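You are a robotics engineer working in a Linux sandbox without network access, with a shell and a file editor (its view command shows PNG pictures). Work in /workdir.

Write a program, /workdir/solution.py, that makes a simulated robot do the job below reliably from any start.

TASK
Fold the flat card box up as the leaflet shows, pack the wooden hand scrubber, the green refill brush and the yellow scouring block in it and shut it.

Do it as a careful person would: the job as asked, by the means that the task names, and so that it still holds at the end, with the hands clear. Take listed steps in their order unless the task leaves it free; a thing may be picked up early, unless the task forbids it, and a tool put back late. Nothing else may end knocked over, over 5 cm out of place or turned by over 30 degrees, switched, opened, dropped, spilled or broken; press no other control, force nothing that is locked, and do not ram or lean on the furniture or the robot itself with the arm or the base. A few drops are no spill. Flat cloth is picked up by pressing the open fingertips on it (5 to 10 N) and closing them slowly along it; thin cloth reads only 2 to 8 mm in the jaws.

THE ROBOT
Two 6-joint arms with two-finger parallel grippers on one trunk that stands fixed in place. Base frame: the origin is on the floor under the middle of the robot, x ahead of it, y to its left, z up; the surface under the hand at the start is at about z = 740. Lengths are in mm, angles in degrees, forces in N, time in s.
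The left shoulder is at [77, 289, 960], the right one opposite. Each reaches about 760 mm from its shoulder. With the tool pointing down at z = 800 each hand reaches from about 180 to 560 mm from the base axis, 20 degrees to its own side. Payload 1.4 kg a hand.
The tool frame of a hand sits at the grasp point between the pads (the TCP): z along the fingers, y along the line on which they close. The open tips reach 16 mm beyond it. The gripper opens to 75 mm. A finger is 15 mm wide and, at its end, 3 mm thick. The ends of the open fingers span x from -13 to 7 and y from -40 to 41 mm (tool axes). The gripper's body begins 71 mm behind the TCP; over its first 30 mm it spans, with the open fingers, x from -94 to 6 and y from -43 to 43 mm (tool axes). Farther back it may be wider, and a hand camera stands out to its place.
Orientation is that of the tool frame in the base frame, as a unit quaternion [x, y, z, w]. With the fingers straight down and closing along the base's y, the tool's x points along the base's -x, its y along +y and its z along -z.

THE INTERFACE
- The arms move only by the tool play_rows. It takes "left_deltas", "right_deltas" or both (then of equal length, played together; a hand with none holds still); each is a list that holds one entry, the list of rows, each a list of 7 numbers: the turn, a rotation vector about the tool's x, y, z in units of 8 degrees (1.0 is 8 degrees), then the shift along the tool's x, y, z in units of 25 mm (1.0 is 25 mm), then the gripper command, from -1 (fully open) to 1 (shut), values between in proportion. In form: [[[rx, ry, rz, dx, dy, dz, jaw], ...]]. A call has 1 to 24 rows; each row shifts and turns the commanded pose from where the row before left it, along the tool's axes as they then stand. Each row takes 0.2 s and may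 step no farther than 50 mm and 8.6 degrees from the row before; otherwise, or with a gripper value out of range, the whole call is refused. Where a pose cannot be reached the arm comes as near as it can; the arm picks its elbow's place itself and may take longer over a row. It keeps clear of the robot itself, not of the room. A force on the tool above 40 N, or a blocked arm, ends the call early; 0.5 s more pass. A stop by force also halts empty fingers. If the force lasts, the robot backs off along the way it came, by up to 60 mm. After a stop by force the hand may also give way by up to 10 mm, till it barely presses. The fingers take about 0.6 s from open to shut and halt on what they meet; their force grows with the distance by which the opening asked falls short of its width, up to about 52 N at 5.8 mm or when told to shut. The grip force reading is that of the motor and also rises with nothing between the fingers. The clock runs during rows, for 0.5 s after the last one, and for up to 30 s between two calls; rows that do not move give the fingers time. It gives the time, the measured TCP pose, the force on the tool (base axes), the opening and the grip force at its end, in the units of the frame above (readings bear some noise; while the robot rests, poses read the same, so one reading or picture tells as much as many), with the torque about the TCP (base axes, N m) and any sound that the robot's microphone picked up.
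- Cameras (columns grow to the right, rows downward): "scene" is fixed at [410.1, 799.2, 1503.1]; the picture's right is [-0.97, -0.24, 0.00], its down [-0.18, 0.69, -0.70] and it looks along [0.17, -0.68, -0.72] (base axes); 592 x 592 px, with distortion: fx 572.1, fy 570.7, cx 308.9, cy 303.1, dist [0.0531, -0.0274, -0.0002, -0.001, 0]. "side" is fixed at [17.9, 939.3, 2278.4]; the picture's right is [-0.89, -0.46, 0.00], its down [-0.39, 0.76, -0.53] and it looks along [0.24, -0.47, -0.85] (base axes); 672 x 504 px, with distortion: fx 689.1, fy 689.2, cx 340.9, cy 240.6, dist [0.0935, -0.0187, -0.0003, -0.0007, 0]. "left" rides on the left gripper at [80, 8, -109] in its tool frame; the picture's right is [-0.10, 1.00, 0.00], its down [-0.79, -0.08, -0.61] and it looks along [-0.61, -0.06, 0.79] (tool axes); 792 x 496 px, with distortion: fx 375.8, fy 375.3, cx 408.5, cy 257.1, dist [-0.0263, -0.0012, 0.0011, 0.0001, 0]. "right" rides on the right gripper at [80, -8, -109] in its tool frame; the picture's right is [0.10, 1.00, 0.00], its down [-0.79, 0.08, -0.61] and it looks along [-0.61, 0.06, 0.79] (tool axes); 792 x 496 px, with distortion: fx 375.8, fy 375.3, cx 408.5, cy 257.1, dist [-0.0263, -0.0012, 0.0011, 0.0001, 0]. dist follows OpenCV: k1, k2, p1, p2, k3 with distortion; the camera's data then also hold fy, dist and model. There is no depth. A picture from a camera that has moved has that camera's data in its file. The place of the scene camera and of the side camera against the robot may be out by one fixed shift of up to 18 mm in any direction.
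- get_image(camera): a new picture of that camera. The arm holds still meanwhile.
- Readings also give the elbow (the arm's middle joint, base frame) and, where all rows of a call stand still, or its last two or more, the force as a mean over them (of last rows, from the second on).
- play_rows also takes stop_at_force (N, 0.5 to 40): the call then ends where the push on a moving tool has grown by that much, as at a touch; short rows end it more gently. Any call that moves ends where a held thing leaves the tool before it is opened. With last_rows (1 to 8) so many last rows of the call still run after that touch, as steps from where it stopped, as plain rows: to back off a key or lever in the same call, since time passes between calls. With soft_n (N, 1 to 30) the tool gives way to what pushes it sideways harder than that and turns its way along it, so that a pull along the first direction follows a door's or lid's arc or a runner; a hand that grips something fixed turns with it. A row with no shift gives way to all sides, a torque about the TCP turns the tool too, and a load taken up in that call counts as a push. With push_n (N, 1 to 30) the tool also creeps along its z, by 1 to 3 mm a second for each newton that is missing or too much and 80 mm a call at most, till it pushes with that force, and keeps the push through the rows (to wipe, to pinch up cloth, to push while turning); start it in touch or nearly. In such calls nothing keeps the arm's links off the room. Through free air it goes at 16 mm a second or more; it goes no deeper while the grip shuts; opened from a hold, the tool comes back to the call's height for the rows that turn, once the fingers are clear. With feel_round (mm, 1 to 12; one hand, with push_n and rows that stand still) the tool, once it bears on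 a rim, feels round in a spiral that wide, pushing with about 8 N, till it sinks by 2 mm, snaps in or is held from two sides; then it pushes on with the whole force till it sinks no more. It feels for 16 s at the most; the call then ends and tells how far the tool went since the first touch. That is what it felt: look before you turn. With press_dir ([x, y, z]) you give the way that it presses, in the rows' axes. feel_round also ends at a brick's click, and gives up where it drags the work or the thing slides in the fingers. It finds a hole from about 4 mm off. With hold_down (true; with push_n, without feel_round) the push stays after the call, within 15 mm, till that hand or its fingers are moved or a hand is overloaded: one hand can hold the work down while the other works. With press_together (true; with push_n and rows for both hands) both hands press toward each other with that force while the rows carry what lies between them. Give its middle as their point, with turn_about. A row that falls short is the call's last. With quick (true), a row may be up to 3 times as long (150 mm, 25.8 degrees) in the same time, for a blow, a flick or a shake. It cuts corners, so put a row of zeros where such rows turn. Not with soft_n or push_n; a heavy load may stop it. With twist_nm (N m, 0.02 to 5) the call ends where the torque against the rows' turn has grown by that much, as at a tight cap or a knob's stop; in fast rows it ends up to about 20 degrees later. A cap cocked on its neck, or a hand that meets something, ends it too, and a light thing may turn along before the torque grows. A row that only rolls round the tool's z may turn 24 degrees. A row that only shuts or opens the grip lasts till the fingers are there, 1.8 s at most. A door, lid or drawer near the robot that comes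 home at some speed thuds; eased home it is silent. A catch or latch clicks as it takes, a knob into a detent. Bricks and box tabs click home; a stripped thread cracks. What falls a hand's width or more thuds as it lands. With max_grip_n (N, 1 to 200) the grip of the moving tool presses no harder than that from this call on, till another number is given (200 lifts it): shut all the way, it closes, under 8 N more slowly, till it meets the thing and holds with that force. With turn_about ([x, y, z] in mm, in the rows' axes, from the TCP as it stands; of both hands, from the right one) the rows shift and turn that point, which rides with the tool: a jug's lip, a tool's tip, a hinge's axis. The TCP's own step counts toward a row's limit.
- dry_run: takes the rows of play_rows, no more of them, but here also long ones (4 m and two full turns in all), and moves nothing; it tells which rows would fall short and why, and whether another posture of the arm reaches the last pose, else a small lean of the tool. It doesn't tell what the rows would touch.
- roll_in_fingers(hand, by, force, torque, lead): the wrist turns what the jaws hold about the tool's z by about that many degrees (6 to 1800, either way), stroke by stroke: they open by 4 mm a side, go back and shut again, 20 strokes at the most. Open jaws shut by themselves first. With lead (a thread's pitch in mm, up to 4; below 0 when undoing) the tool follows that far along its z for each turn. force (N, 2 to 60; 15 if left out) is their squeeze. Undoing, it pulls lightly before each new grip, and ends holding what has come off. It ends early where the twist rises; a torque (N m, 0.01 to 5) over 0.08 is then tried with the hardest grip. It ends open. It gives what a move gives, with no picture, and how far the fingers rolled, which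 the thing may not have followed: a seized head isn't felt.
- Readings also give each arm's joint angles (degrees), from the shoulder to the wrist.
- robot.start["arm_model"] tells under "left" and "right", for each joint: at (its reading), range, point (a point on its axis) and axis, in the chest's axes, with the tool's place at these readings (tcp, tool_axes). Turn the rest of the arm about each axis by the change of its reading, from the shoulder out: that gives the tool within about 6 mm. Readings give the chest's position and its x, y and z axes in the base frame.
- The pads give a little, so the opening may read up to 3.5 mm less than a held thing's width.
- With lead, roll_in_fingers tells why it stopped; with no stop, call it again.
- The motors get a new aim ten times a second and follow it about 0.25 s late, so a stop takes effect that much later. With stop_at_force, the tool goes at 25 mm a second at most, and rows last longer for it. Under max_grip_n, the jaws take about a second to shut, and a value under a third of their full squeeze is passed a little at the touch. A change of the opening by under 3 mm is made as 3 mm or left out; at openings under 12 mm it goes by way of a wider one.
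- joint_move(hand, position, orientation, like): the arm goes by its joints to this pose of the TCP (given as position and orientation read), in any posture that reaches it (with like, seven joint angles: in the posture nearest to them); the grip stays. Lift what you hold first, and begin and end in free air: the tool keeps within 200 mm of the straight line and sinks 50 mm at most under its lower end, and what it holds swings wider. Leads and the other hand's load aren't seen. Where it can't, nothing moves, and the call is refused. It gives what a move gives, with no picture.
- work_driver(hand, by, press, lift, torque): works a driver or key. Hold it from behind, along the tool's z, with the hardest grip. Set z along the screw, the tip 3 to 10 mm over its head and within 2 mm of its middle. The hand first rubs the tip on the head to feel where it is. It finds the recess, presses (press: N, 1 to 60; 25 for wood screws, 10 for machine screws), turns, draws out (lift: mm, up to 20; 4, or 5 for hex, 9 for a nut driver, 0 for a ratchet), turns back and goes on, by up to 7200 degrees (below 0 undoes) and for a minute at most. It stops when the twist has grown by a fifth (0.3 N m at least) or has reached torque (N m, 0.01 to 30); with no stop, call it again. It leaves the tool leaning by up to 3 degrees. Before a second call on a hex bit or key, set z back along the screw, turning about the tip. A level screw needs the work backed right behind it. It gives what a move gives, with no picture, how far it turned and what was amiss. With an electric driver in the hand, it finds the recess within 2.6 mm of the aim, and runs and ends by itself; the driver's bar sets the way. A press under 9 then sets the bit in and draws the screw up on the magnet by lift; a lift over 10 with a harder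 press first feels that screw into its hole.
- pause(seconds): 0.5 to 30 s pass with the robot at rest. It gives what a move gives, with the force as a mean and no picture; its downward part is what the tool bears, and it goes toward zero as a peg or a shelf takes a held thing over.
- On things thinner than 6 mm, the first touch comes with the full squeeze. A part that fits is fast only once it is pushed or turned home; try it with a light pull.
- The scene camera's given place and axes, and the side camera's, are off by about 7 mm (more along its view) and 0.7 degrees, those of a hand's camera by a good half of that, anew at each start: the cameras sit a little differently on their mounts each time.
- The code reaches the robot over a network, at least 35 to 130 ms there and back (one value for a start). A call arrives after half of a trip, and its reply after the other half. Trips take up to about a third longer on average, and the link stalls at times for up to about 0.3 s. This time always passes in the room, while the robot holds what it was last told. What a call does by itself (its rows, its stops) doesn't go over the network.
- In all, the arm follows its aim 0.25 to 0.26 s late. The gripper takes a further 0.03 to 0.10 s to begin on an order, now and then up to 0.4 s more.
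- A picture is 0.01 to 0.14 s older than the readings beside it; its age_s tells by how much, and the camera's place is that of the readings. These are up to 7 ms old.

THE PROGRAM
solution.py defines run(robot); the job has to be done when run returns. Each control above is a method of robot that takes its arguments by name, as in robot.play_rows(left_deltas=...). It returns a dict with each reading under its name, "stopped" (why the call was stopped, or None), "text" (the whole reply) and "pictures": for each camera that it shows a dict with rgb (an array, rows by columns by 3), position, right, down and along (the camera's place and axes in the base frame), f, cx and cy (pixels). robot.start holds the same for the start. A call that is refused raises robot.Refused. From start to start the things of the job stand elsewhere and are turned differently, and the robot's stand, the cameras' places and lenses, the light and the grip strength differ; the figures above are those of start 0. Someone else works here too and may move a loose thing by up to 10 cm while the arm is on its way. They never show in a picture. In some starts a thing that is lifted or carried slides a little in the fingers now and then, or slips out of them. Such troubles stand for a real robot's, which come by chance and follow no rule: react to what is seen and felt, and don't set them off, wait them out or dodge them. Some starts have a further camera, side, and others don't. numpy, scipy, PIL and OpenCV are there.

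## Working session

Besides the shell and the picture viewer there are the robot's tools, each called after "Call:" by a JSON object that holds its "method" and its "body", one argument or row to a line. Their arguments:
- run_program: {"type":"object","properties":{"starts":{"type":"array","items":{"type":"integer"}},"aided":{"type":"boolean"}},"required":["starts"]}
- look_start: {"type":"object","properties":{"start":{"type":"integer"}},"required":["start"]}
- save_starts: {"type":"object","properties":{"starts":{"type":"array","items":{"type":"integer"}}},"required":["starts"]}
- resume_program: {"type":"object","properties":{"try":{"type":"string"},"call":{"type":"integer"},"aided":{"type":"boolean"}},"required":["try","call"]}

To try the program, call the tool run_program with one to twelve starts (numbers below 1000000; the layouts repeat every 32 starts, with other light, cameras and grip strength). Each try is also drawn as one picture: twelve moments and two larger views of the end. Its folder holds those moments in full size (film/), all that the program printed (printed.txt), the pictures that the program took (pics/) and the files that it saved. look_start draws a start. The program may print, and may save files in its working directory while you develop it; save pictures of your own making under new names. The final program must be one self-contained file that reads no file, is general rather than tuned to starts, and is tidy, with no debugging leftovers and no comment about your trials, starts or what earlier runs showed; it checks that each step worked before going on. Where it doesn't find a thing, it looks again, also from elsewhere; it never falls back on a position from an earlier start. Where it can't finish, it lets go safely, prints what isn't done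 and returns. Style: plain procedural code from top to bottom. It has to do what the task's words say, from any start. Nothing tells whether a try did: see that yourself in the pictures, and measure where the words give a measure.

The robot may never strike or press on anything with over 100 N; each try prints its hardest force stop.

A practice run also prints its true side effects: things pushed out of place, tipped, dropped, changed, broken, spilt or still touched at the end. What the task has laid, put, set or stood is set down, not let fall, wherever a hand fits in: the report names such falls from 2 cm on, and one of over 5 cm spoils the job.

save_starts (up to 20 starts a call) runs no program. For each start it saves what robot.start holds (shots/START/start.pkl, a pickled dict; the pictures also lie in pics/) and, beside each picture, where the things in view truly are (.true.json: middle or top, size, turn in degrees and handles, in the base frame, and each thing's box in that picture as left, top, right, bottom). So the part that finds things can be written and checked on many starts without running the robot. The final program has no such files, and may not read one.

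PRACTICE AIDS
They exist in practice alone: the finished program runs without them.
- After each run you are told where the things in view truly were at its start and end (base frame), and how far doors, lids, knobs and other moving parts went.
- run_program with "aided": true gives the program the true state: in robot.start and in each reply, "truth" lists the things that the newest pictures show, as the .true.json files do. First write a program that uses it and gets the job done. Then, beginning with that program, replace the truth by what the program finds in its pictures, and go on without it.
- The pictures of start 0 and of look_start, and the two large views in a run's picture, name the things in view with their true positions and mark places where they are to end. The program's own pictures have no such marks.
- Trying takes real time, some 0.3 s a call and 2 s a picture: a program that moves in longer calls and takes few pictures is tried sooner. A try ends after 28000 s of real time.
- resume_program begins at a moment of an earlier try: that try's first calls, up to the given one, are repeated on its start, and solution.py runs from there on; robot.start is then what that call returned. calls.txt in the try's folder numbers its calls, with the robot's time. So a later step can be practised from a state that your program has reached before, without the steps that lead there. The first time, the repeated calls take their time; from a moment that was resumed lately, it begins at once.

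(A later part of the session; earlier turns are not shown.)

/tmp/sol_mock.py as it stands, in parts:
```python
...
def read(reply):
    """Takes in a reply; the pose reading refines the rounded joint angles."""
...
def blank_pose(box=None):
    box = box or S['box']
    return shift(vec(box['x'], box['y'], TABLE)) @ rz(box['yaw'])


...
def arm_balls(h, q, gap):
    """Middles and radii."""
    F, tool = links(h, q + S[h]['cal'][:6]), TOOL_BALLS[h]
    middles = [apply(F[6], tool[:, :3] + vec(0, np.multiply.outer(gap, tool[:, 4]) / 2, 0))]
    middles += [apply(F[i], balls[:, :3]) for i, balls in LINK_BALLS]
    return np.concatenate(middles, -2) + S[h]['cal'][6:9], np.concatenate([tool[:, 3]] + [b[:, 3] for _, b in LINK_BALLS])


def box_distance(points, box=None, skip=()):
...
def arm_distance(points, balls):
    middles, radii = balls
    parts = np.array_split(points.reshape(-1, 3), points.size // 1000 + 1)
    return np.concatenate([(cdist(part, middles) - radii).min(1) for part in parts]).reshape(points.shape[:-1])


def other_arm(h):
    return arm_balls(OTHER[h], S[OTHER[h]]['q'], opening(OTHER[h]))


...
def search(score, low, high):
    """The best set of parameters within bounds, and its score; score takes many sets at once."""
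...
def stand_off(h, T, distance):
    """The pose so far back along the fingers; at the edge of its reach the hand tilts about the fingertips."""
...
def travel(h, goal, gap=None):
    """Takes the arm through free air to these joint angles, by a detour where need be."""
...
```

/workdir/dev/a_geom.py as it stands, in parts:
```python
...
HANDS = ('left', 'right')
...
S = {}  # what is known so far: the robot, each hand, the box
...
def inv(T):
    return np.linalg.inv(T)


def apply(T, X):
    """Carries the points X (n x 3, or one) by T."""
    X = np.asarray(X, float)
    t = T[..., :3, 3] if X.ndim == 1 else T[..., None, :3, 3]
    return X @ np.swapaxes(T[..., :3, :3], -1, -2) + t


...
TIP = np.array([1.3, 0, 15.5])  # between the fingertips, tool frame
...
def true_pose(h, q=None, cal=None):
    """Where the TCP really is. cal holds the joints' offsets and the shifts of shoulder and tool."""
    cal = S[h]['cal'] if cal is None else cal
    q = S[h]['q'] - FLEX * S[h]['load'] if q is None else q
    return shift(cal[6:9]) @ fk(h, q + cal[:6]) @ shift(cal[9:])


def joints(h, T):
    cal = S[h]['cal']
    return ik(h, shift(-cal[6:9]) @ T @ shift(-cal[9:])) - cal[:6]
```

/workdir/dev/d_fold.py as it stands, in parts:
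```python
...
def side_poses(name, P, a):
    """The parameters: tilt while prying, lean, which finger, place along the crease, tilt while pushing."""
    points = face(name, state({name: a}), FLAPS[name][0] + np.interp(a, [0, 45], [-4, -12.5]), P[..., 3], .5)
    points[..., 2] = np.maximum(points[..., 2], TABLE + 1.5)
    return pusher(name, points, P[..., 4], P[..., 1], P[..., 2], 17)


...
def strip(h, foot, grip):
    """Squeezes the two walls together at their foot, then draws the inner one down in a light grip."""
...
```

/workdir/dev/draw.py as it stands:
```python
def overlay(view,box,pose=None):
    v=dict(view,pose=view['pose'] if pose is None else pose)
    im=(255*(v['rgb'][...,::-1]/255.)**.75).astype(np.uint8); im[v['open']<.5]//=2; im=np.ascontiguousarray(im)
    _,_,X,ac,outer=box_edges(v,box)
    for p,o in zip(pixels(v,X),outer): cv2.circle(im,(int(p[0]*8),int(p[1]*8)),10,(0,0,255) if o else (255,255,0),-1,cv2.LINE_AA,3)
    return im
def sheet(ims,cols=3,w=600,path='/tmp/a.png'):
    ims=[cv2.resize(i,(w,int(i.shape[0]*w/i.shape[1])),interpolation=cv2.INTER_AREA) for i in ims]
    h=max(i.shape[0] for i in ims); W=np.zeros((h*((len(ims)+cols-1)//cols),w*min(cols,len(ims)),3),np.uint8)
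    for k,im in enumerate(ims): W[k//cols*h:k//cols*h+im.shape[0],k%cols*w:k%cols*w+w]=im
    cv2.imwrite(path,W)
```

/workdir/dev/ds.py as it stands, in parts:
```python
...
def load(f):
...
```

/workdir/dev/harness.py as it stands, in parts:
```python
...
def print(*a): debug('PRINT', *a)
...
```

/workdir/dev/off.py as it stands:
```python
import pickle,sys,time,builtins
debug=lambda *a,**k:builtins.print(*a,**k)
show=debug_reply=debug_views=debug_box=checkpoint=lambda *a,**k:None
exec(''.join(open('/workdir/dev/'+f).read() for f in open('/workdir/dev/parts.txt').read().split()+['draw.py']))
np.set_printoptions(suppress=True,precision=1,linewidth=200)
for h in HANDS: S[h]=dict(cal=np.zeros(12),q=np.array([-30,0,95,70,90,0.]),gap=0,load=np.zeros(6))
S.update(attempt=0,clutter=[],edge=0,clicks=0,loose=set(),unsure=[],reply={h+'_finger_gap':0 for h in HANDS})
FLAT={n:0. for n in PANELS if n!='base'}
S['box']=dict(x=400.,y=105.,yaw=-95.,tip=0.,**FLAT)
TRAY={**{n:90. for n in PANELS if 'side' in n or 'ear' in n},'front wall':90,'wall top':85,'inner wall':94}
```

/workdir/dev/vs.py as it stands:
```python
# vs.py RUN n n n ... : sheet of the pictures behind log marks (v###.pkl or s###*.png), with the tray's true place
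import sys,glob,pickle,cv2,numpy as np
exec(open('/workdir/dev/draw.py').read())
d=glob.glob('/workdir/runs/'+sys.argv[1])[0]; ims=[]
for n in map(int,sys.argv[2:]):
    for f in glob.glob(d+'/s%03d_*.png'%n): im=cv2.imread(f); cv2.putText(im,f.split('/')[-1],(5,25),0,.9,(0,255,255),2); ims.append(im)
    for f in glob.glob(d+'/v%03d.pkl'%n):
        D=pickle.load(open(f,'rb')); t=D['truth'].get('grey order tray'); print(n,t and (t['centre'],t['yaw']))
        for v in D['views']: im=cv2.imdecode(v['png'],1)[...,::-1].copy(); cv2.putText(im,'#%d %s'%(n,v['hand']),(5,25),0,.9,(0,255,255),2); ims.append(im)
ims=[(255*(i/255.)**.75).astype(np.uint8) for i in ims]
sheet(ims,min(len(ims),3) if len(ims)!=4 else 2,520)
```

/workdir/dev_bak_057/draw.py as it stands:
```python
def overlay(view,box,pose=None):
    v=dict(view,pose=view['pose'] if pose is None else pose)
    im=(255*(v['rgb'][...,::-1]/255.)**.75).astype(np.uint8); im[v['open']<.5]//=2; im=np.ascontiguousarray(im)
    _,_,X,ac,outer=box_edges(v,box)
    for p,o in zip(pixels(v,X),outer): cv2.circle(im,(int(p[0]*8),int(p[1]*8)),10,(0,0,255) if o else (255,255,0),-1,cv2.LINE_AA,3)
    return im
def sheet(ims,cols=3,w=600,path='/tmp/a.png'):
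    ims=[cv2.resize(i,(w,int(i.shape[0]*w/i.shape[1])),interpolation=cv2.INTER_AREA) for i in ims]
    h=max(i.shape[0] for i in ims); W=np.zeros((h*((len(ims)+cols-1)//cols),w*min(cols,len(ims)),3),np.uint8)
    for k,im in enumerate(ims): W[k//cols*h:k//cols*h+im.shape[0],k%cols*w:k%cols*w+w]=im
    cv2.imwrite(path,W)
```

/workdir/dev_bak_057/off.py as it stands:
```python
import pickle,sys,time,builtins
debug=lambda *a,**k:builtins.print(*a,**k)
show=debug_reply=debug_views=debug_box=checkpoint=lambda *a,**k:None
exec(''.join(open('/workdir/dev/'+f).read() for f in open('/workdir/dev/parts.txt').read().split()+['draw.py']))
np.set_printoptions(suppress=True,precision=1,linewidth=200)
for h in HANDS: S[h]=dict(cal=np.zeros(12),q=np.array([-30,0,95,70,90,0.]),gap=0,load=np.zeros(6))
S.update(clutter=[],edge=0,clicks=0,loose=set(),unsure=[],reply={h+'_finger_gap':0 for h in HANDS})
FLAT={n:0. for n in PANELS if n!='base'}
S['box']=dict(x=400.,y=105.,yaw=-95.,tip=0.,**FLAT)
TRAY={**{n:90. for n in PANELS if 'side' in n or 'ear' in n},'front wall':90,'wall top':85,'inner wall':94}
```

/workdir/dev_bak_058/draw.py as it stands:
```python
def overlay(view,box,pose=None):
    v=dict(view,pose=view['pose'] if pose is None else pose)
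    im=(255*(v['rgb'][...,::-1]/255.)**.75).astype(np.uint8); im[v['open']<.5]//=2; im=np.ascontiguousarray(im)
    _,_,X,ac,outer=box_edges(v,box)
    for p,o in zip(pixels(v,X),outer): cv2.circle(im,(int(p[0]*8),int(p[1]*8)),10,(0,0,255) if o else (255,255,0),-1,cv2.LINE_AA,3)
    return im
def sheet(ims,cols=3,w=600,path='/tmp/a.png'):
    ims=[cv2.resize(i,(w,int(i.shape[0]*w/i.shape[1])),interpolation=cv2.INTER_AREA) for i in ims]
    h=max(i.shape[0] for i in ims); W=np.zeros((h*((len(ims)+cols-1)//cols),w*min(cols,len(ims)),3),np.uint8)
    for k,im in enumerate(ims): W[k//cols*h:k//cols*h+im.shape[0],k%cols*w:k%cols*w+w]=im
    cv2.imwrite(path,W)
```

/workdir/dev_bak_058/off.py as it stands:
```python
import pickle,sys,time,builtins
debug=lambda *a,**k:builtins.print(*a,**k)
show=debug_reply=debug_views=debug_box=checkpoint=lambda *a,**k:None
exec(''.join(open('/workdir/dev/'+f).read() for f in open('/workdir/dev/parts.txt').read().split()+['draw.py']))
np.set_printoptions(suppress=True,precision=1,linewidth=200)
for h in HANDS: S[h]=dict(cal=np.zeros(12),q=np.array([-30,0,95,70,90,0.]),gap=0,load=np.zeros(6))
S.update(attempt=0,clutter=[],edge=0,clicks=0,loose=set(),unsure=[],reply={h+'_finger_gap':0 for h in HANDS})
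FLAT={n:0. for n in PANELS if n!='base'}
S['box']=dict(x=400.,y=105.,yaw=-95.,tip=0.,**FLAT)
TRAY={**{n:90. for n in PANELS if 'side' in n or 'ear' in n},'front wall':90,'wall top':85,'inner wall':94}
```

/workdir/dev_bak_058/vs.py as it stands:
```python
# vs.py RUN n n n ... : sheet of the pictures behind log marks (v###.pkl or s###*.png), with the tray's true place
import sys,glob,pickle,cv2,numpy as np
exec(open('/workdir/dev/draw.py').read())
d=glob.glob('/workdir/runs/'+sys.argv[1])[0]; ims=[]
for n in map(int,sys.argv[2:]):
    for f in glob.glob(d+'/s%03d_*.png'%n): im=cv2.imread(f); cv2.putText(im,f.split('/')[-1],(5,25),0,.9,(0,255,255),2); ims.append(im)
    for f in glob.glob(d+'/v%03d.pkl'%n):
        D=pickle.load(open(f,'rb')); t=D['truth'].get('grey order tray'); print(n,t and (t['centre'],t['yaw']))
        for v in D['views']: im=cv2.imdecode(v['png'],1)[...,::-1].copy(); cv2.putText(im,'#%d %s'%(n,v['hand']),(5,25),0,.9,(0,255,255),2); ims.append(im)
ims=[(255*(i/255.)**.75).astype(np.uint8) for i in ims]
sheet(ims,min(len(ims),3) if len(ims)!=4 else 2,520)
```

```bash
cd /workdir/dev; cat > x2.py <<'EOF'
exec(open('/workdir/dev/off.py').read())
run,a,b=sys.argv[1:4]
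D=pickle.load(open(f'/workdir/runs/{run}/v0{b}.pkl','rb'))
D1=pickle.load(open(f'/workdir/runs/{run}/v0{a}.pkl','rb'))
S.update(pickle.load(open(f'/workdir/runs/{run}/ck_5.pkl','rb'))); S.update(D1['S'])
T=S['right']['holds']; qh=S['right']['q']
S.update(D['S'])
print('hold q',qh, 'tool z',(inv(blank_pose())@T)[:3,2],'x',(inv(blank_pose())@T)[:3,0])
P=np.array([8.4,-2.3,.5,-210.2,37.3]); name='left lid wing'
S['left']['q']=joints('left',stand_off('left',side_poses(name,P,70.),50)); S['reply']['left_finger_gap']=60
S['right']['q']=joints('right',stand_off('right',T,70))
print('start',S['right']['q'])
debug_tight=lambda h,c,w: print(c.round(),w.round())
def follow(h,path,gaps):
    for q in path:
        m,r=arm_balls(h,q,0); d=box_distance(m)-r
        print(q,apply(inv(blank_pose())@true_pose(h,q),TIP),'box',d.min().round(),d.argmin(),apply(inv(blank_pose()),m[d.argmin()]),'arm',(arm_distance(m,other_arm(h))-r).min().round())
travel('right',D['views'][1]['q'],0)
EOF
python3 x2.py 061_start23 51 54; python3 x2.py 061_start18 75 78 | head -12
```

```text
hold q [25.7 64.3 73.2  7.2 54.1 33.2] tool z [-0.7  0.  -0.7] x [ 0.1 -1.  -0.2]
start [20.4 52.4 82.9  9.1 50.8 28.1]
[47. 53. 59. 62. 63. 63. 64. 64. 65. 65. 66. 66. 67. 67. 68. 68. 69. 69. 70. 70. 71. 71. 72. 72. 73.] [25. 25. 25. 25. 25. 25. 25. 25. 25. 25. 25. 25. 25. 25. 25. 25. 25. 25. 25. 25. 25. 25. 25. 25. 25.]
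[20.2 51.8 83.  10.3 50.1 30.8] [ 70.5 219.5  55.8] box 53.0 5 [ 74.  216.   57.9] arm 171.0
[20.1 51.2 83.1 11.8 49.1 34. ] [ 70.8 215.   63.1] box 60.0 5 [ 74.2 211.5  65.4] arm 170.0
[19.9 50.4 83.3 13.5 48.1 37.7] [ 71.2 210.2  71.6] box 69.0 1 [ 73.9 216.6  74. ] arm 169.0
[19.6 49.5 83.5 15.4 47.  41.8] [ 71.6 205.1  81.3] box 78.0 1 [ 74.6 211.6  83.1] arm 168.0
[19.4 48.6 83.7 17.5 45.7 46.2] [ 72.1 200.   91.9] box 88.0 1 [ 75.4 206.4  93.2] arm 168.0
[19.1 47.6 83.9 19.7 44.4 51. ] [ 72.6 195.  103.4] box 99.0 1 [ 76.3 201.4 104.1] arm 168.0
[18.8 46.5 84.1 22.  43.  55.9] [ 73.3 190.3 115.5] box 109.0 5 [ 75.9 187.4 119.2] arm 170.0
[18.5 45.5 84.3 24.4 41.6 60.9] [ 74.  186.1 127.8] box 115.0 5 [ 76.4 183.5 131.8] arm 173.0
[18.2 44.4 84.5 26.7 40.1 66. ] [ 74.8 182.4 140.1] box 122.0 5 [ 77.1 180.1 144.4] arm 176.0
[17.9 43.4 84.7 29.  38.8 70.9] [ 75.7 179.3 152.1] box 129.0 33 [165.8 246.6 143.3] arm 180.0
[17.7 42.4 85.  31.2 37.4 75.6] [ 76.6 176.7 163.4] box 136.0 33 [169.9 238.7 149.3] arm 185.0
[17.4 41.4 85.1 33.3 36.2 80.1] [ 77.7 174.7 173.9] box 143.0 33 [173.6 231.  155.3] arm 190.0
[17.2 40.6 85.3 35.2 35.  84.2] [ 78.7 173.  183.3] box 149.0 33 [176.9 223.9 161.2] arm 195.0
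[17.  39.8 85.5 36.9 34.  87.9] [ 79.7 171.8 191.6] box 155.0 1 [ 85.4 175.4 188.6] arm 199.0
[16.8 39.1 85.6 38.4 33.1 91.1] [ 80.6 170.9 198.7] box 160.0 1 [ 86.5 174.1 195.5] arm 203.0
[16.6 38.6 85.7 39.7 32.3 93.8] [ 81.5 170.2 204.6] box 164.0 1 [ 87.4 173.1 201.3] arm 206.0
hold q [27.3 62.6 77.6  4.8 56.9 33.3] tool z [-0.7  0.1 -0.7] x [ 0.1 -1.  -0.3]
start [22.6 49.9 88.9  5.6 54.3 28. ]
[44. 50. 55. 61. 67. 68. 68. 68. 68. 68. 69. 69. 69. 69. 69. 69. 70. 70. 70. 70. 70. 70. 71. 71. 71.] [25. 25. 25. 25. 25. 25. 25. 25. 25. 25. 25. 25. 25. 25. 25. 25. 25. 25. 25. 25. 25. 25. 25. 25. 25.]
[22.5 49.7 88.   8.  53.5 30.7] [ 62.9 219.8  54.8] box 50.0 5 [ 66.6 215.8  54.9] arm 165.0
[22.3 49.5 87.  10.9 52.5 34. ] [ 62.7 215.9  62. ] box 57.0 5 [ 66.2 211.8  62.3] arm 163.0
[22.  49.2 85.8 14.2 51.3 37.7] [ 62.5 211.7  70.7] box 66.0 5 [ 65.9 207.6  71.4] arm 161.0
[21.8 48.9 84.5 17.8 50.  41.9] [ 62.3 207.3  80.8] box 77.0 1 [ 65.5 213.1  81.5] arm 160.0
[21.5 48.5 83.1 21.9 48.6 46.5] [ 62.2 203.   92.4] box 88.0 1 [ 65.6 208.6  92.5] arm 158.0
[21.2 48.2 81.6 26.1 47.1 51.3] [ 62.1 199.  105.3] box 100.0 1 [ 65.8 204.4 104.8] arm 158.0
[20.9 47.8 80.  30.5 45.6 56.3] [ 62.1 195.3 119. ] box 113.0 1 [ 66.1 200.4 117.9] arm 159.0
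[20.6 47.4 78.4 34.9 44.  61.4] [ 62.2 192.1 133.2] box 122.0 5 [ 64.5 188.3 136.2] arm 162.0
[20.3 47.  76.8 39.3 42.5 66.4] [ 62.4 189.6 147.5] box 130.0 33 [148.5 261.  146.1] arm 166.0
```

View /workdir/runs/061_start23/film.png

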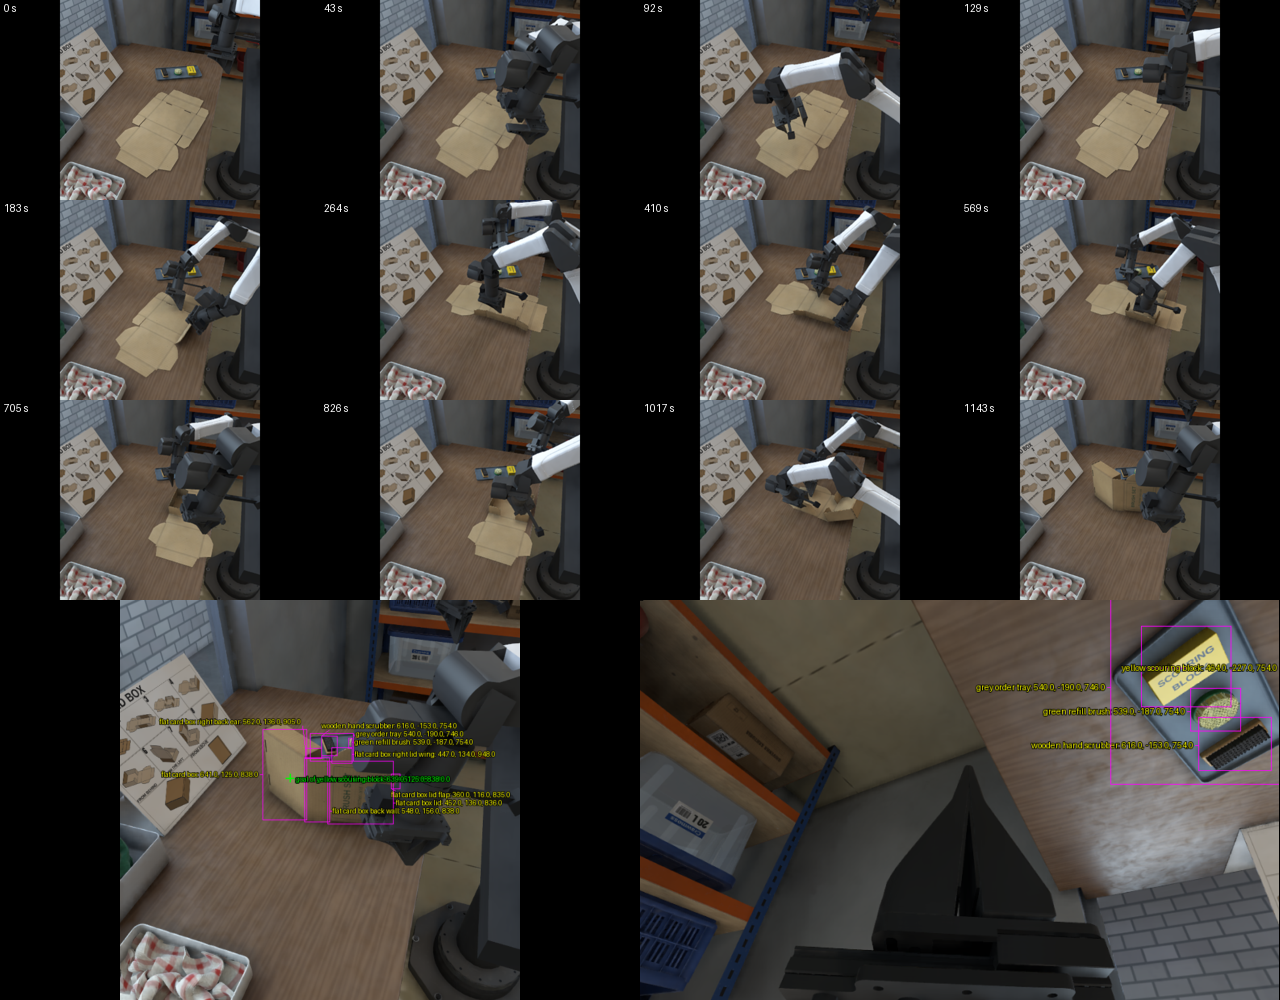

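```bash
cd /workdir/dev; for s in 37 16; do echo "=== $s"; sed -n '/CHECKPOINT 8/,$p' ../runs/061_start$s/log.txt | cut -c1-200 | sed 's/LS=.*BW=/BW=/' | head -75; done
```

```text
=== 37
CHECKPOINT 8 1489.8 real 2132 cpu 111 ['240680', '218684']
spot yellow scouring block 0 0
spot yellow scouring block 0.97 [529.1 -54.7]
== pack yellow scouring block right [-13.6  -0.5  -0.4 -27.9] -0.03
  glance at yellow scouring block 0.97 [0.2 1. ] 0.8200831823662673
    grip 44.6 tip [ 159.3 -146.6   12.9] F [4. 3. 0.]
  #82 glance right 31/35 at 391 111 -6 err [-0.6 -1.2 -0. ]
    set down, gap 44.6 tip [-41.1   4.   14.4] F [ 1.  2. 11.]
    packed err [-0.8 -1.2 -0. ] LF=90 RF=90 LB=87 RB=91 WT=81 BW=40 LW=93 tip [-41.8   1.7  69.4] F [ 0. -0. -2.]
spot green refill brush 0 0
spot green refill brush 0.92 [ 591.6 -111.6]
== pack green refill brush right [-23.5   0.9  41.7  45.8] -0.09
  glance at green refill brush 0.91 [-0.1  3.7] -42.610008449776664
    grip 43.0 tip [ 225.7 -199.6   11.2] F [-5. -2.  1.]
  #84 glance right 27/40 at 390 110 -5 err [-1.1 -2.4  0.3]
    set down, gap 43.0 tip [29.3 35.1 16.1] F [ 0.  2. 10.]
    packed err [-1.2 -2.5  0.3] RF=90 LB=87 RB=91 WT=81 BW=40 LID=21 tip [26.9 32.1 69.4] F [-1. -2. -2.]
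spot wooden hand scrubber 0 0
spot wooden hand scrubber 0.61 [ 655.4 -164.3]
spot wooden hand scrubber 0.7 [ 655.  -167.6]
spot wooden hand scrubber 0.6 [317.6 182.5]
spot wooden hand scrubber 0.72 [382.4 407.7]
spot wooden hand scrubber 0.54 [483.2 147.6]
spot wooden hand scrubber 0.93 [ 653. -170.]
== pack wooden hand scrubber right [-33.1  -5.5 -20.6  54.3] -0.25
  glance at wooden hand scrubber 0.61 [ -2.4 -10.9] -5.661140467017472
    grip 23.2 tip [ 292.6 -249.9   18.9] F [ 5.  1. -2.]
PRINT the wooden hand scrubber has slipped from the fingers
  #86 look 0.90 at 389 112 -6 err [-2.4 -0.6 -0.6] BW=39 LID=21 FL=46 LW=91 RW=90
== lid 0 left [-3.3  0.9  0.5] [  0.    0.1   0.1 -29.8] -0.47
  #87 look 0.94 at 389 115 -6 err [-2.9  2.5 -0.5] BW=39 LID=21 FL=46 LW=91 RW=91
spot wooden hand scrubber 0 0
spot wooden hand scrubber 0.92 [412.8  85.9]
== pack wooden hand scrubber left [ -6.3  -3.6 -21.8  55.7] -0.04
  glance at wooden hand scrubber 0.66 [146.1 188.9] 53.23624414042148
    grip 31.3 tip [ 29.7 -26.   10.4] F [-1. -0.  0.]
  ODD None stopped in row 6 (left hand): the held thing left the tool; the commanded pose is now the measured one []
PRINT the wooden hand scrubber has slipped from the fingers
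  #88 look 0.94 at 389 113 -6 err [-2.8 -0.3 -0.3] BW=39 LID=22 FL=45 LW=92 RW=91
== lid 0 left [-3.   1.   0.9] [  0.    0.1   0.1 -29.8] -0.47
  #89 look 0.91 at 389 115 -6 err [-2.8  1.7 -0.6] BW=38 LID=23 FL=44 LW=96(93) RW=90
spot wooden hand scrubber 0 0
spot wooden hand scrubber 0.85 [401.4 117.5]
== pack wooden hand scrubber left [ -0.3   0.1 -17.5   1.5] -0.0
  glance at wooden hand scrubber 0.76 [ 72.6 -83. ] -7.687459569539577
    grip 44.6 tip [14.7 11.7 16.9] F [-4.  0. 28.]
PRINT the wooden hand scrubber is not between the fingers
  #90 look 0.93 at 389 113 -6 err [-2.7  0.5 -0.2] BW=40 LID=20 FL=45 LW=95(93) RW=91
== lid 0 left [-3.1  0.7  0.6] [  0.    0.1   0.1 -29.8] -0.47
  #91 look 0.93 at 388 113 -6 err [-3.6  0.4 -0.4] BW=40 LID=21 FL=45 LW=94 RW=91
spot wooden hand scrubber 0 0
spot wooden hand scrubber 0.75 [409.8 126.1]
spot wooden hand scrubber 0.9 [412.9 124. ]
== pack wooden hand scrubber left [  0.3   0.  -20.1 -24.5] -0.0
  glance at wooden hand scrubber 0.76 [ 62.6 -90.9] 0.5441729272044129
    grip 47.1 tip [28.7 18.8 16.9] F [-2. -1. 26.]
PRINT the wooden hand scrubber is not between the fingers
  #92 look 0.92 at 397 121 -4 err [-2.7  0.6 -0.3] BW=37 LID=21 FL=45 LW=91 RW=91
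== lid 0 left [-2.7  0.9  0.4] [  0.    0.1   0.1 -29.8] -0.47
  #93 look 0.88 at 397 120 -4 err [-2.5  0.4 -0.4] BW=36 LID=22 FL=46 LW=94 RW=90
spot wooden hand scrubber 0 0
spot wooden hand scrubber 0.75 [421.3 137. ]
spot wooden hand scrubber 0.86 [421.8 136.2]
== pack wooden hand scrubber left [ 0.3 -0.  16.5 -2.2] -0.0
  glance at wooden hand scrubber 0.74 [ 64.  -92.7] 1.9546191574627223
    grip 48.8 tip [26.9 23.7 17.1] F [-4. -1. 26.]
PRINT the wooden hand scrubber is not between the fingers
  #94 look 0.93 at 398 124 -4 err [-3.4  1.1 -0.3] BW=35 LID=20 FL=45 LW=95 RW=91
== lid 0 left [-3.3  0.6 -0.1] [  0.    0.1   0.1 -29.8] -0.67
  #95 look 0.86 at 399 123 -3 err [-2.3  0.1 -0.1] BW=34 LID=22 FL=45 LW=95 RW=89
spot wooden hand scrubber 0 0
spot wooden hand scrubber 0.75 [419.8 137.8]
spot wooden hand scrubber 0.77 [422.2 134.5]
spot wooden hand scrubber 0.88 [410.3 117.6]
== pack wooden hand scrubber left [ -0.1   0.  -64.5 -69.6] -0.0
=== 16
CHECKPOINT 8 1491.0 real 2114 cpu 125 ['232776', '211728']
spot yellow scouring block 0 0
spot yellow scouring block 0.75 [488.3 -66. ]
spot yellow scouring block 0.97 [488.6 -63.3]
== pack yellow scouring block right [-9.5 -0.7 35.8  1.9] -0.02
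  glance at yellow scouring block 0.96 [0.6 0.1] 0.33636264875166944
    grip 44.7 tip [ 122.9 -156.4    5.6] F [-0.  1.  0.]
  ODD None stopped in row 5 (right hand): the held thing left the tool; the commanded pose is now the measured one []
PRINT the yellow scouring block has slipped from the fingers
  #77 look 0.90 at 391 108 -8 err [-5.3  0.3 -0.5] BW=37 LID=19 FL=45 LW=86(89) RW=89
== lid 0 left [-6.3  0.9  0.8] [  0.    0.1   0.1 -29.8] -0.49
  #78 look 0.91 at 390 109 -8 err [-5.8  0.9 -0.2] BW=36(39) LID=21(18) FL=44 LW=87 RW=89
spot green refill brush 0 0
spot green refill brush 0.92 [ 515.3 -146.8]
== pack green refill brush right [-22.7  -0.8  -1.8  67.5] -0.08
  glance at green refill brush 0.63 [ 0.5 87.3] -160.84903083762174
    grip 0.0 tip [ 171.6 -214.8   18.7] F [-5. -2. 18.]
PRINT the green refill brush is not between the fingers
  #79 look 0.91 at 390 108 -8 err [-6.4  0.5 -0.2] BW=36 LID=20(18) FL=44 LW=88 RW=88
== lid 0 left [-6.1  0.1  0.7] [  0.    0.1   0.1 -29.8] -0.48
  #80 look 0.89 at 391 108 -8 err [-5.5  0.5 -0.2] BW=36 LID=20 FL=44 LW=88 RW=87(90)
spot green refill brush 0 0
spot green refill brush 0.75 [ 537.5 -123.1]
spot green refill brush 0.95 [ 539.1 -119.9]
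== pack green refill brush right [-22.7   0.7  11.7  62.7] -0.08
  glance at green refill brush 0.93 [-0.   1.6] 47.0512796178629
    grip 42.9 tip [ 184.8 -199.2   12.6] F [-4. -3.  1.]
  #81 glance right 31/40 at 391 108 -9 err [-5.2 -0.  -0.6]
    set down, gap 42.9 tip [26.9 35.  14.5] F [-5. -7.  5.]
    packed err [-5.3 -0.  -0.7] LB=87 WT=81 RW=90 tip [25.6 31.9 71.3] F [-2. -2. -3.]
spot wooden hand scrubber 0 0
spot wooden hand scrubber 0.75 [440.8   4.5]
spot wooden hand scrubber 0.94 [ 540.7 -224.4]
== pack wooden hand scrubber right [-14.3   1.7  -3.4   3.6] -0.04
  glance at wooden hand scrubber 0.72 [ 4.2 -2.1] -1.0368414246249567
    grip 31.1 tip [ 201.4 -302.    12.4] F [-1.  1.  1.]
  ODD None stopped in row 12 (right hand): the held thing left the tool; the commanded pose is now the measured one []
PRINT the wooden hand scrubber has slipped from the fingers
  #83 look 0.93 at 391 107 -8 err [-5.1 -0.1 -0.5] BW=36 LID=21(18) FL=44 LW=88 RW=87
== lid 0 left [-6.2  0.9  0.4] [  0.    0.1   0.1 -29.8] -0.48
  #84 look 0.89 at 391 109 -8 err [-5.8  0.9 -0.1] BW=36 LID=20(18) FL=44 LW=87 RW=87
spot wooden hand scrubber 0 0
spot wooden hand scrubber 0.61 [464.7  56.4]
spot wooden hand scrubber 0.47 [399.6  23.9]
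spot wooden hand scrubber 0.58 [329.9 185.5]
spot wooden hand scrubber 0.58 [468.3  63.5]
spot wooden hand scrubber 0.61 [326.7 186.7]
spot wooden hand scrubber 0.58 [ 206.4 -182.2]
spot wooden hand scrubber 0.38 [ 202.6 -335.9]
spot wooden hand scrubber 0.71 [456.2   8.6]
spot wooden hand scrubber 0.55 [ 180.4 -227.5]
spot wooden hand scrubber 0.67 [364.9  26.3]
PRINT the wooden hand scrubber was not found
  #85 look 0.92 at 391 109 -8 err [-5.1  1.6 -0.4] BW=37 LID=19 FL=44 LW=88 RW=88
== lid 0 left [-6.1  0.5  2.5] [  0.    0.1   0.1 -29.8] -0.56
  #86 look 0.92 at 391 108 -8 err [-5.9  0.2 -0.2] BW=36 LID=20 FL=44 LW=88 RW=89
spot wooden hand scrubber 0 0
spot wooden hand scrubber 0.62 [463.8  56.6]
spot wooden hand scrubber 0.54 [412.6  22.1]
spot wooden hand scrubber 0.57 [339.9 184.3]
spot wooden hand scrubber 0.49 [469.8  66.1]
spot wooden hand scrubber 0.57 [337.2 187.6]
spot wooden hand scrubber 0.58 [ 133.3 -243.8]
spot wooden hand scrubber 0.64 [186.1 218.3]
spot wooden hand scrubber 0.73 [443.6   6.9]
spot wooden hand scrubber 0.57 [ 176.4 -230.5]
spot wooden hand scrubber 0.69 [341.1  30.5]
PRINT the wooden hand scrubber was not found
  #87 look 0.92 at 391 110 -8 err [-5.7  1.7 -0.1] BW=36 LID=21(18) FL=44 LW=90 RW=89
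== lid 0 left [-6.1  0.6  0.4] [  0.    0.1   0.1 -29.8] -0.48
  #88 look 0.88 at 392 109 -8 err [-4.8  1.  -0.3] BW=37 LID=20 FL=44 LW=87 RW=87
spot wooden hand scrubber 0 0
spot wooden hand scrubber 0.62 [459.9  58.6]
spot wooden hand scrubber 0.54 [400.4  22.9]
spot wooden hand scrubber 0.6 [325.8 190.1]
```

```bash
cd /workdir/dev; python3 vs.py 061_start16 83 84 >/dev/null; cp /tmp/a.png /tmp/b.png; python3 vs.py 061_start37 86 88 90 >/dev/null; ls ../runs/061_start16/pics | wc -l; ls ../runs/061_start16/pics | tail -3; grep -c get_image ../runs/061_start16/calls.txt
```

```text
574
982_right.png
991_right.json
991_right.png
283
```

View /tmp/b.png

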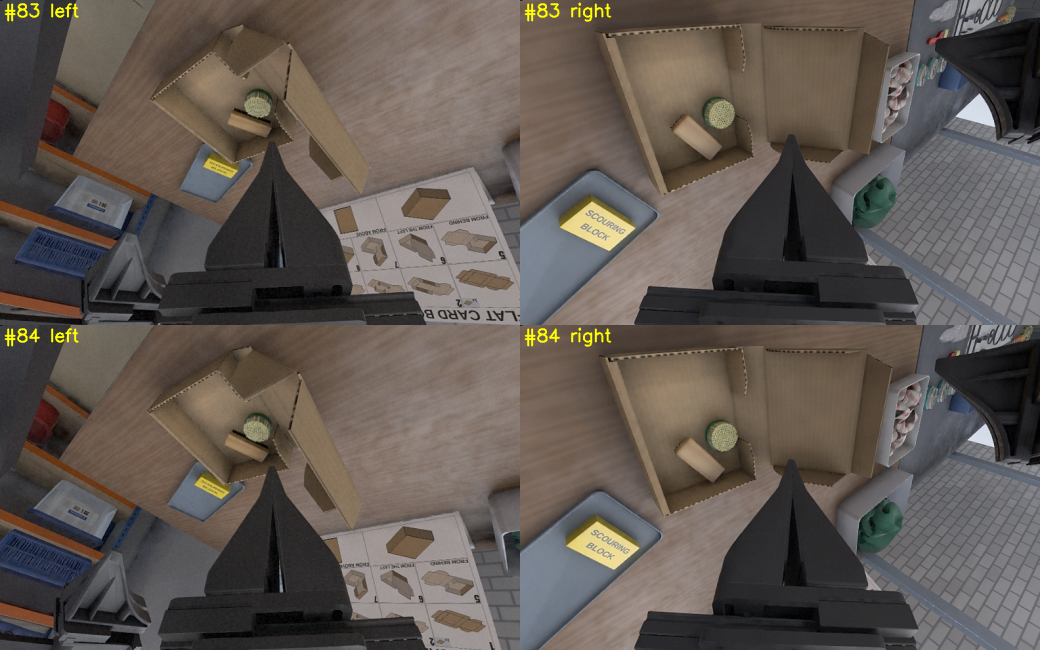

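View /tmp/a.png

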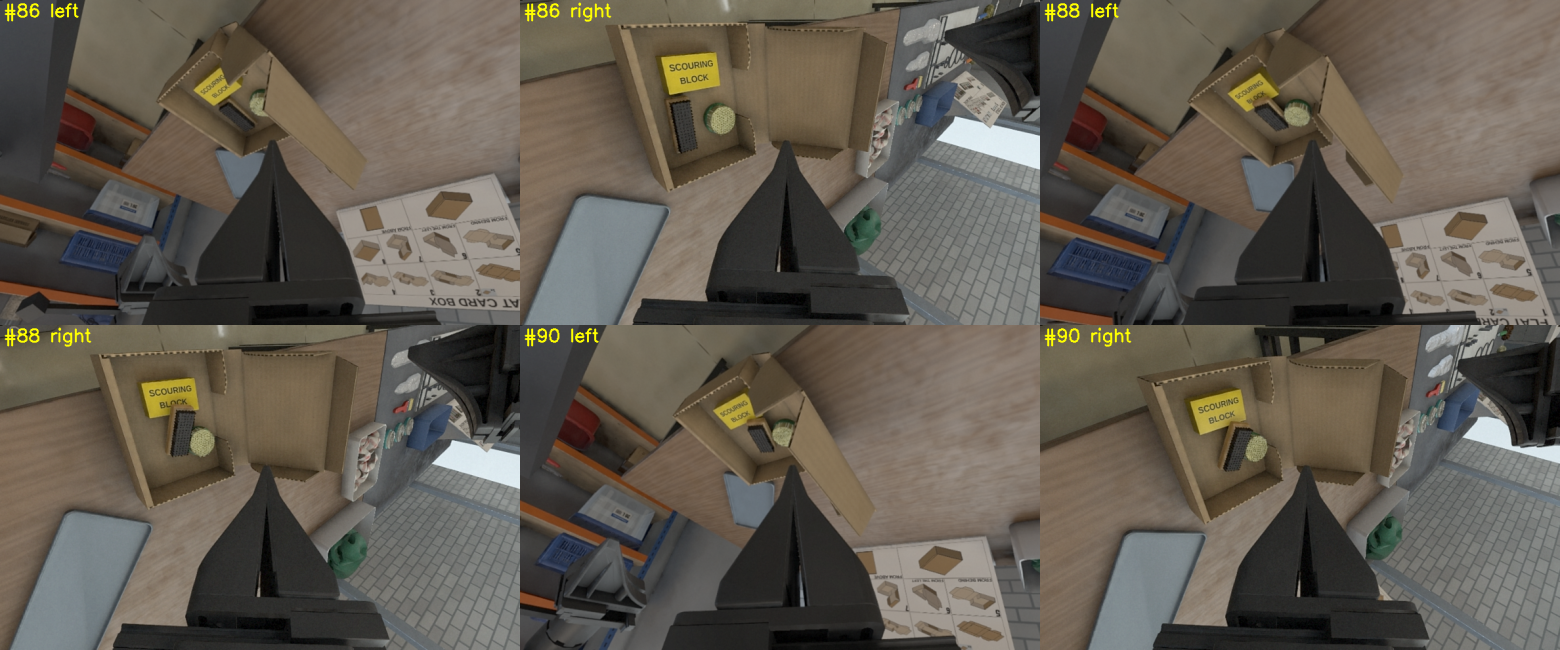

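```bash
cd /workdir/dev; s=35; sed -n '/CHECKPOINT 3/,$p' ../runs/061_start$s/log.txt | cut -c1-200 | sed 's/LS=.*RB=[0-9()]*//' | head -48; echo ==== 25;  sed -n '/CHECKPOINT 5/,$p' ../runs/061_start25/log.txt | cut -c1-260 | sed 's/LS=.*IW=[0-9()]*//' | head -60
```

```text
CHECKPOINT 3 706.9 real 951 cpu 67 ['231852', '210488']
  in place front wall -8.46
  place [380 200   0] -2.79
  place [380 200 -16] -2.32
  place [340 200   0] -2.32
  place [420 200   0] -4.73
  place [400 220  16] -6.12
  place [420 200 -16] -2.83
  place [360 240  -8] -3.73
  place [400 240  -8] -3.78
  place [440 200  16] -8.02
  place [340 220 -24] -4.6
  route [ 380.5  156.7 -103.1] [380 200 -16] [-2.3 37.8  6.2] [60. 65. 60. 60. 65. 48. 29. 20. 20. 20. 20. 20.]
  carry left right side [30.  -0.2 -0.1 -0.5] 4 -0.0
  #35 glance left 77/81 at 383 155 -103 err [-1.3  3.1  0.4]
 [0N 2.0] [0N 2.0] [0N 2.0] [0N 2.0] [0N 2.0] [0N 2.0]    led tip [95.2 -1.3 31.3] F [-5. -1.  0.]
  #36 look 0.94 at 379 196 -16 err [-2.8  3.2  0.4] 
PRINT the front wall is out of reach
  #37 look 0.94 at 379 196 -15 err [-2.5  3.5  0.6] 
  in place front wall -2.34
  place [380 200   0] -2.79
  place [380 200 -16] -2.31
  place [340 200   0] -2.33
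  place [420 200   0] -4.74
  place [400 220  16] -6.12
  place [420 200 -16] -2.79
  place [360 240  -8] -3.74
  place [400 240  -8] -3.88
  place [440 200  16] -8.02
  place [340 220 -24] -4.6
PRINT the front wall is out of reach
  #38 look 0.93 at 380 196 -15 err [-2.3  3.2  0.6] 
  in place front wall -2.34
  place [380 200   0] -2.79
  place [380 200 -16] -2.31
  place [340 200   0] -2.32
  place [420 200   0] -4.74
  place [400 220  16] -6.12
  place [420 200 -16] -2.8
  place [360 240  -8] -3.74
  place [400 240  -8] -3.85
  place [440 200  16] -8.02
  place [340 220 -24] -4.6
PRINT the front wall is out of reach
  #39 look 0.93 at 381 196 -16 err [-0.4  3.5  0.1] 
  in place front wall -2.43
  place [380 200   0] -2.79
  place [380 200 -16] -2.32
==== 25
CHECKPOINT 5 1095.6 real 1527 cpu 69 ['232972', '213612']
  in place left lid wing -2.74
  place [ 290  110 -100] -0.74
  route [390.1 112.8 -35. ] [ 290  110 -100] [ 0.5 -1.  -0.7] [80. 75. 71. 68. 65. 63. 62. 61. 61. 61. 46. 29.]
  carry left left side [30.  -0.8 15.5  0.9] 4 -0.02
  #56 glance left 70/78 at 389 110 -35 err [-8.2  0.7  1.   0.2]
 [0N 1.9] [0N 1.9] [0N 1.9] [0N 1.9]    led tip [-96.4  32.9  70.9] F [-1. -4.  3.]
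  #57 look 0.94 at 292 111 -100 err [-10.1   3.7   0.2   0.8]  BW=36
== left lid wing 160 left [   7.9   -0.6    0.7 -210.3   38.1] -0.75
  #58 glance right 50/54 at 292 110 -100 err [-9.4  2.7  0.1  0.8]
    holds tip [ 15.6 226.    3.8] F [ 5.  1. 25.]
  #59 glance left 36/48 at 300 111 -100 err [-2.3  3.6  0.3  0.8]
    table tip [-141.8  209.8    0.2] F [0. 7. 7.]
    bears tip [-133.4  208.6    1.1] F [-11.  -4.   1.]
    pried err [-2.2  3.6  0.3  0.7] LF=90 LB=88 RB=87 WT=81 LW=11 tip [-156.3  205.8   28.2] F [ 0.  5. -1.]
    table tip [-141.2  190.1    6.8] F [ -1. -13.  14.]
    bears tip [-129.8  192.9    7. ] F [-6.  0.  5.]
 [3 3.0N r38] [19 3.1N r33] [30 3.8N r33] [47 4.0N r30] [67 4.6N r29] [90 4.6N r29] [109 3.9N r33] [128 3.4N r31] [142 4.0N r31] [168 2.4N r31]    over err [-2.2  3.6  0.1  0.7] LF=90 LB=88 RB=87 WT=81 LW=160 tip [-62.8 206.3  15.8] F [ 1. -5.  3.]
  ODD thud None []
      ['<lambda>', 'work', 'look', 'travel', 'follow'] (array([-1. , 71.7, 31.7, 79.1, 51.5, -7.5]), [-0.1, -0.4, -1.9]) (array([16.1, 46.5, 71.5, 55.2, 32.2, 87.5]), [0.1, -0.3, -2.6])
  #62 look 0.21 at 230 133 -115 err [-42.4  13.4   5.1  25.9]  BW=33(30) LW=80(87)
  #63 look 0.20 at 230 133 -116 err [-42.4  13.7   4.2  26. ]  BW=33(30) LW=104
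  #64 look 0.25 at 357 51 -60 err [ 84.2 -68.2  60.4  60.1]  BW=66(30) LW=13(87)
PRINT the box is not to be seen as it should be
  #65 look 0.14 at 227 121 -108 err [-46.2   2.1  12.8  29.7]  BW=36(30) LW=86
  #66 look 0.14 at 223 141 -119 err [-50.3  21.8   1.9  36.3]  BW=42(30) LW=104
  #67 look 0.25 at 352 52 -63 err [ 78.7 -67.2  57.7  62.2]  BW=67(30) LW=15(87)
PRINT the box is not to be seen as it should be. Not done: folding the wings in, laying the tray down, folding the flap in, packing, shutting the lid
```

```bash
cd /workdir/dev; cat > x3.py <<'EOF'
exec(open('/workdir/dev/off.py').read())
import glob,re
for d in sorted(glob.glob('/workdir/runs/061_*')+glob.glob('/workdir/runs/058_*')):
    L=open(d+'/log.txt').read().split('\n')
    for i,l in enumerate(L):
        if l.startswith('== left lid wing') or l.startswith('== right lid wing'):
            try:
                n=int(re.search(r'#(\d+) glance',L[i+3]).group(1))
            except Exception: continue
            D=pickle.load(open(d+'/v%03d.pkl'%n,'rb')); S.update(D['S']); g=[h for h in HANDS if 'holds' in S[h]][0]
            T=inv(blank_pose())@S[g]['holds']
            thud=any('thud' in x for x in L[i:i+12])
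            print(d[-11:],l[3:8],g,'z',T[:3,2].round(2).tolist(),'y',T[:3,1].round(2).tolist(),L[i+2].strip()[6:],'THUD'*thud)
EOF
python3 x3.py; python3 vs.py 061_start25 60 61 62 >/dev/null
```

```text
/058_start2 left  right z [-0.48, 0.12, -0.87] y [-0.64, 0.63, 0.45] tip [ 12.9 162.2   7. ] F [ 7. -3. 28.] 
/058_start2 right left z [0.08, 0.49, -0.87] y [-0.33, -0.81, -0.48] tip [-16.1 175.1   3.5] F [-7. -5. 28.] 
/058_start2 right left z [0.1, 0.33, -0.94] y [-0.77, -0.57, -0.28] tip [-18.2 159.7   5.1] F [-7. -3. 28.] 
058_start23 left  right z [-0.77, 0.03, -0.64] y [-0.62, -0.29, 0.73] tip [ 14.1 221.7   4.2] F [ 1.  4. 18.] THUD
/058_start7 left  right z [-0.53, 0.16, -0.83] y [-0.66, 0.54, 0.52] tip [ 17.7 176.6   6.9] F [ 9. -1. 28.] 
/058_start7 right left z [0.12, 0.42, -0.9] y [-0.53, -0.74, -0.42] tip [-15.9 166.2   5. ] F [-6. -2. 26.] 
061_start10 left  right z [-0.77, 0.05, -0.64] y [-0.58, -0.49, 0.65] tip [ 17.8 219.8   4.7] F [ 5.  1. 26.] 
061_start10 right left z [0.5, 0.1, -0.86] y [-0.85, -0.14, -0.51] tip [-17.4 240.6  10.2] F [-6. -7. 26.] 
061_start10 right left z [0.08, 0.19, -0.98] y [-0.58, -0.79, -0.2] tip [-15.6 163.6   8. ] F [-8. -6. 25.] 
061_start16 left  right z [-0.47, 0.07, -0.88] y [-0.44, 0.85, 0.3] tip [ 10.3 163.8   7. ] F [ 5. -1. 26.] 
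061_start16 right left z [0.14, 0.53, -0.84] y [-0.53, -0.68, -0.51] tip [-14.6 170.    2.5] F [-6. -1. 27.] 
061_start18 left  right z [-0.75, 0.07, -0.66] y [-0.65, -0.29, 0.7] tip [ 17.6 217.6   5.4] F [ 5.  1. 26.] THUD
061_start23 left  right z [-0.74, 0.01, -0.67] y [-0.65, -0.23, 0.72] tip [ 16.8 222.8   3.2] F [ 1.  4. 19.] THUD
061_start25 left  right z [-0.75, 0.07, -0.66] y [-0.66, -0.22, 0.72] tip [ 15.6 226.    3.8] F [ 5.  1. 25.] THUD
061_start28 left  right z [-0.45, 0.18, -0.87] y [-0.53, 0.73, 0.43] tip [  5.2 163.3   5.2] F [ 5. -1. 26.] 
061_start28 right left z [0.06, 0.52, -0.85] y [-0.44, -0.75, -0.49] tip [-15.7 168.9   3.8] F [-6. -5. 27.] 
061_start32 left  right z [-0.5, 0.11, -0.86] y [-0.67, 0.58, 0.46] tip [ 14.8 166.2   7.1] F [ 7. -2. 26.] 
061_start32 right left z [0.16, 0.42, -0.89] y [-0.54, -0.72, -0.44] tip [-14.6 170.4   5.5] F [-6. -3. 25.] 
061_start37 left  right z [-0.51, 0.22, -0.83] y [-0.52, 0.69, 0.5] tip [ 15.  172.4   7.8] F [ 7. -4. 27.] 
061_start37 right left z [0.4, 0.13, -0.91] y [-0.87, -0.24, -0.42] tip [-18.1 233.3   2.6] F [-5.  2. 24.] 
061_start40 left  right z [-0.31, 0.28, -0.91] y [-0.61, 0.67, 0.42] tip [ 17.1 171.3   7.4] F [ 8. -4. 26.] 
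061_start40 left  right z [-0.32, 0.26, -0.91] y [-0.6, 0.69, 0.41] tip [ 15.4 160.2   5.7] F [ 8.  0. 26.] 
061_start40 right left z [0.41, 0.09, -0.91] y [-0.86, -0.3, -0.42] tip [-11.3 230.2   4.7] F [-7.  2. 23.] 
061_start40 right left z [0.45, 0.04, -0.89] y [-0.87, -0.22, -0.45] tip [-11.3 229.2   5.1] F [-3.  1. 25.] 
061_start41 left  right z [-0.41, 0.39, -0.82] y [-0.09, -0.91, -0.39] tip [ 16.2 163.6   9.4] F [ 7. -3. 27.] 
061_start41 right left z [0.32, 0.55, -0.77] y [-0.71, -0.39, -0.58] tip [-14.1 177.2   5.5] F [-5. -5. 27.] 
061_start41 right left z [0.02, 0.25, -0.97] y [-0.74, -0.65, -0.19] tip [-16.  162.9   7.6] F [-6. -4. 27.] 
/061_start6 left  right z [-0.61, 0.08, -0.79] y [-0.66, 0.48, 0.57] tip [ 14.9 169.7   6.8] F [ 8. -1. 27.] 
/061_start6 right left z [0.2, 0.51, -0.84] y [-0.56, -0.64, -0.53] tip [-12.8 178.6   4.9] F [-6. -4. 28.] 
```

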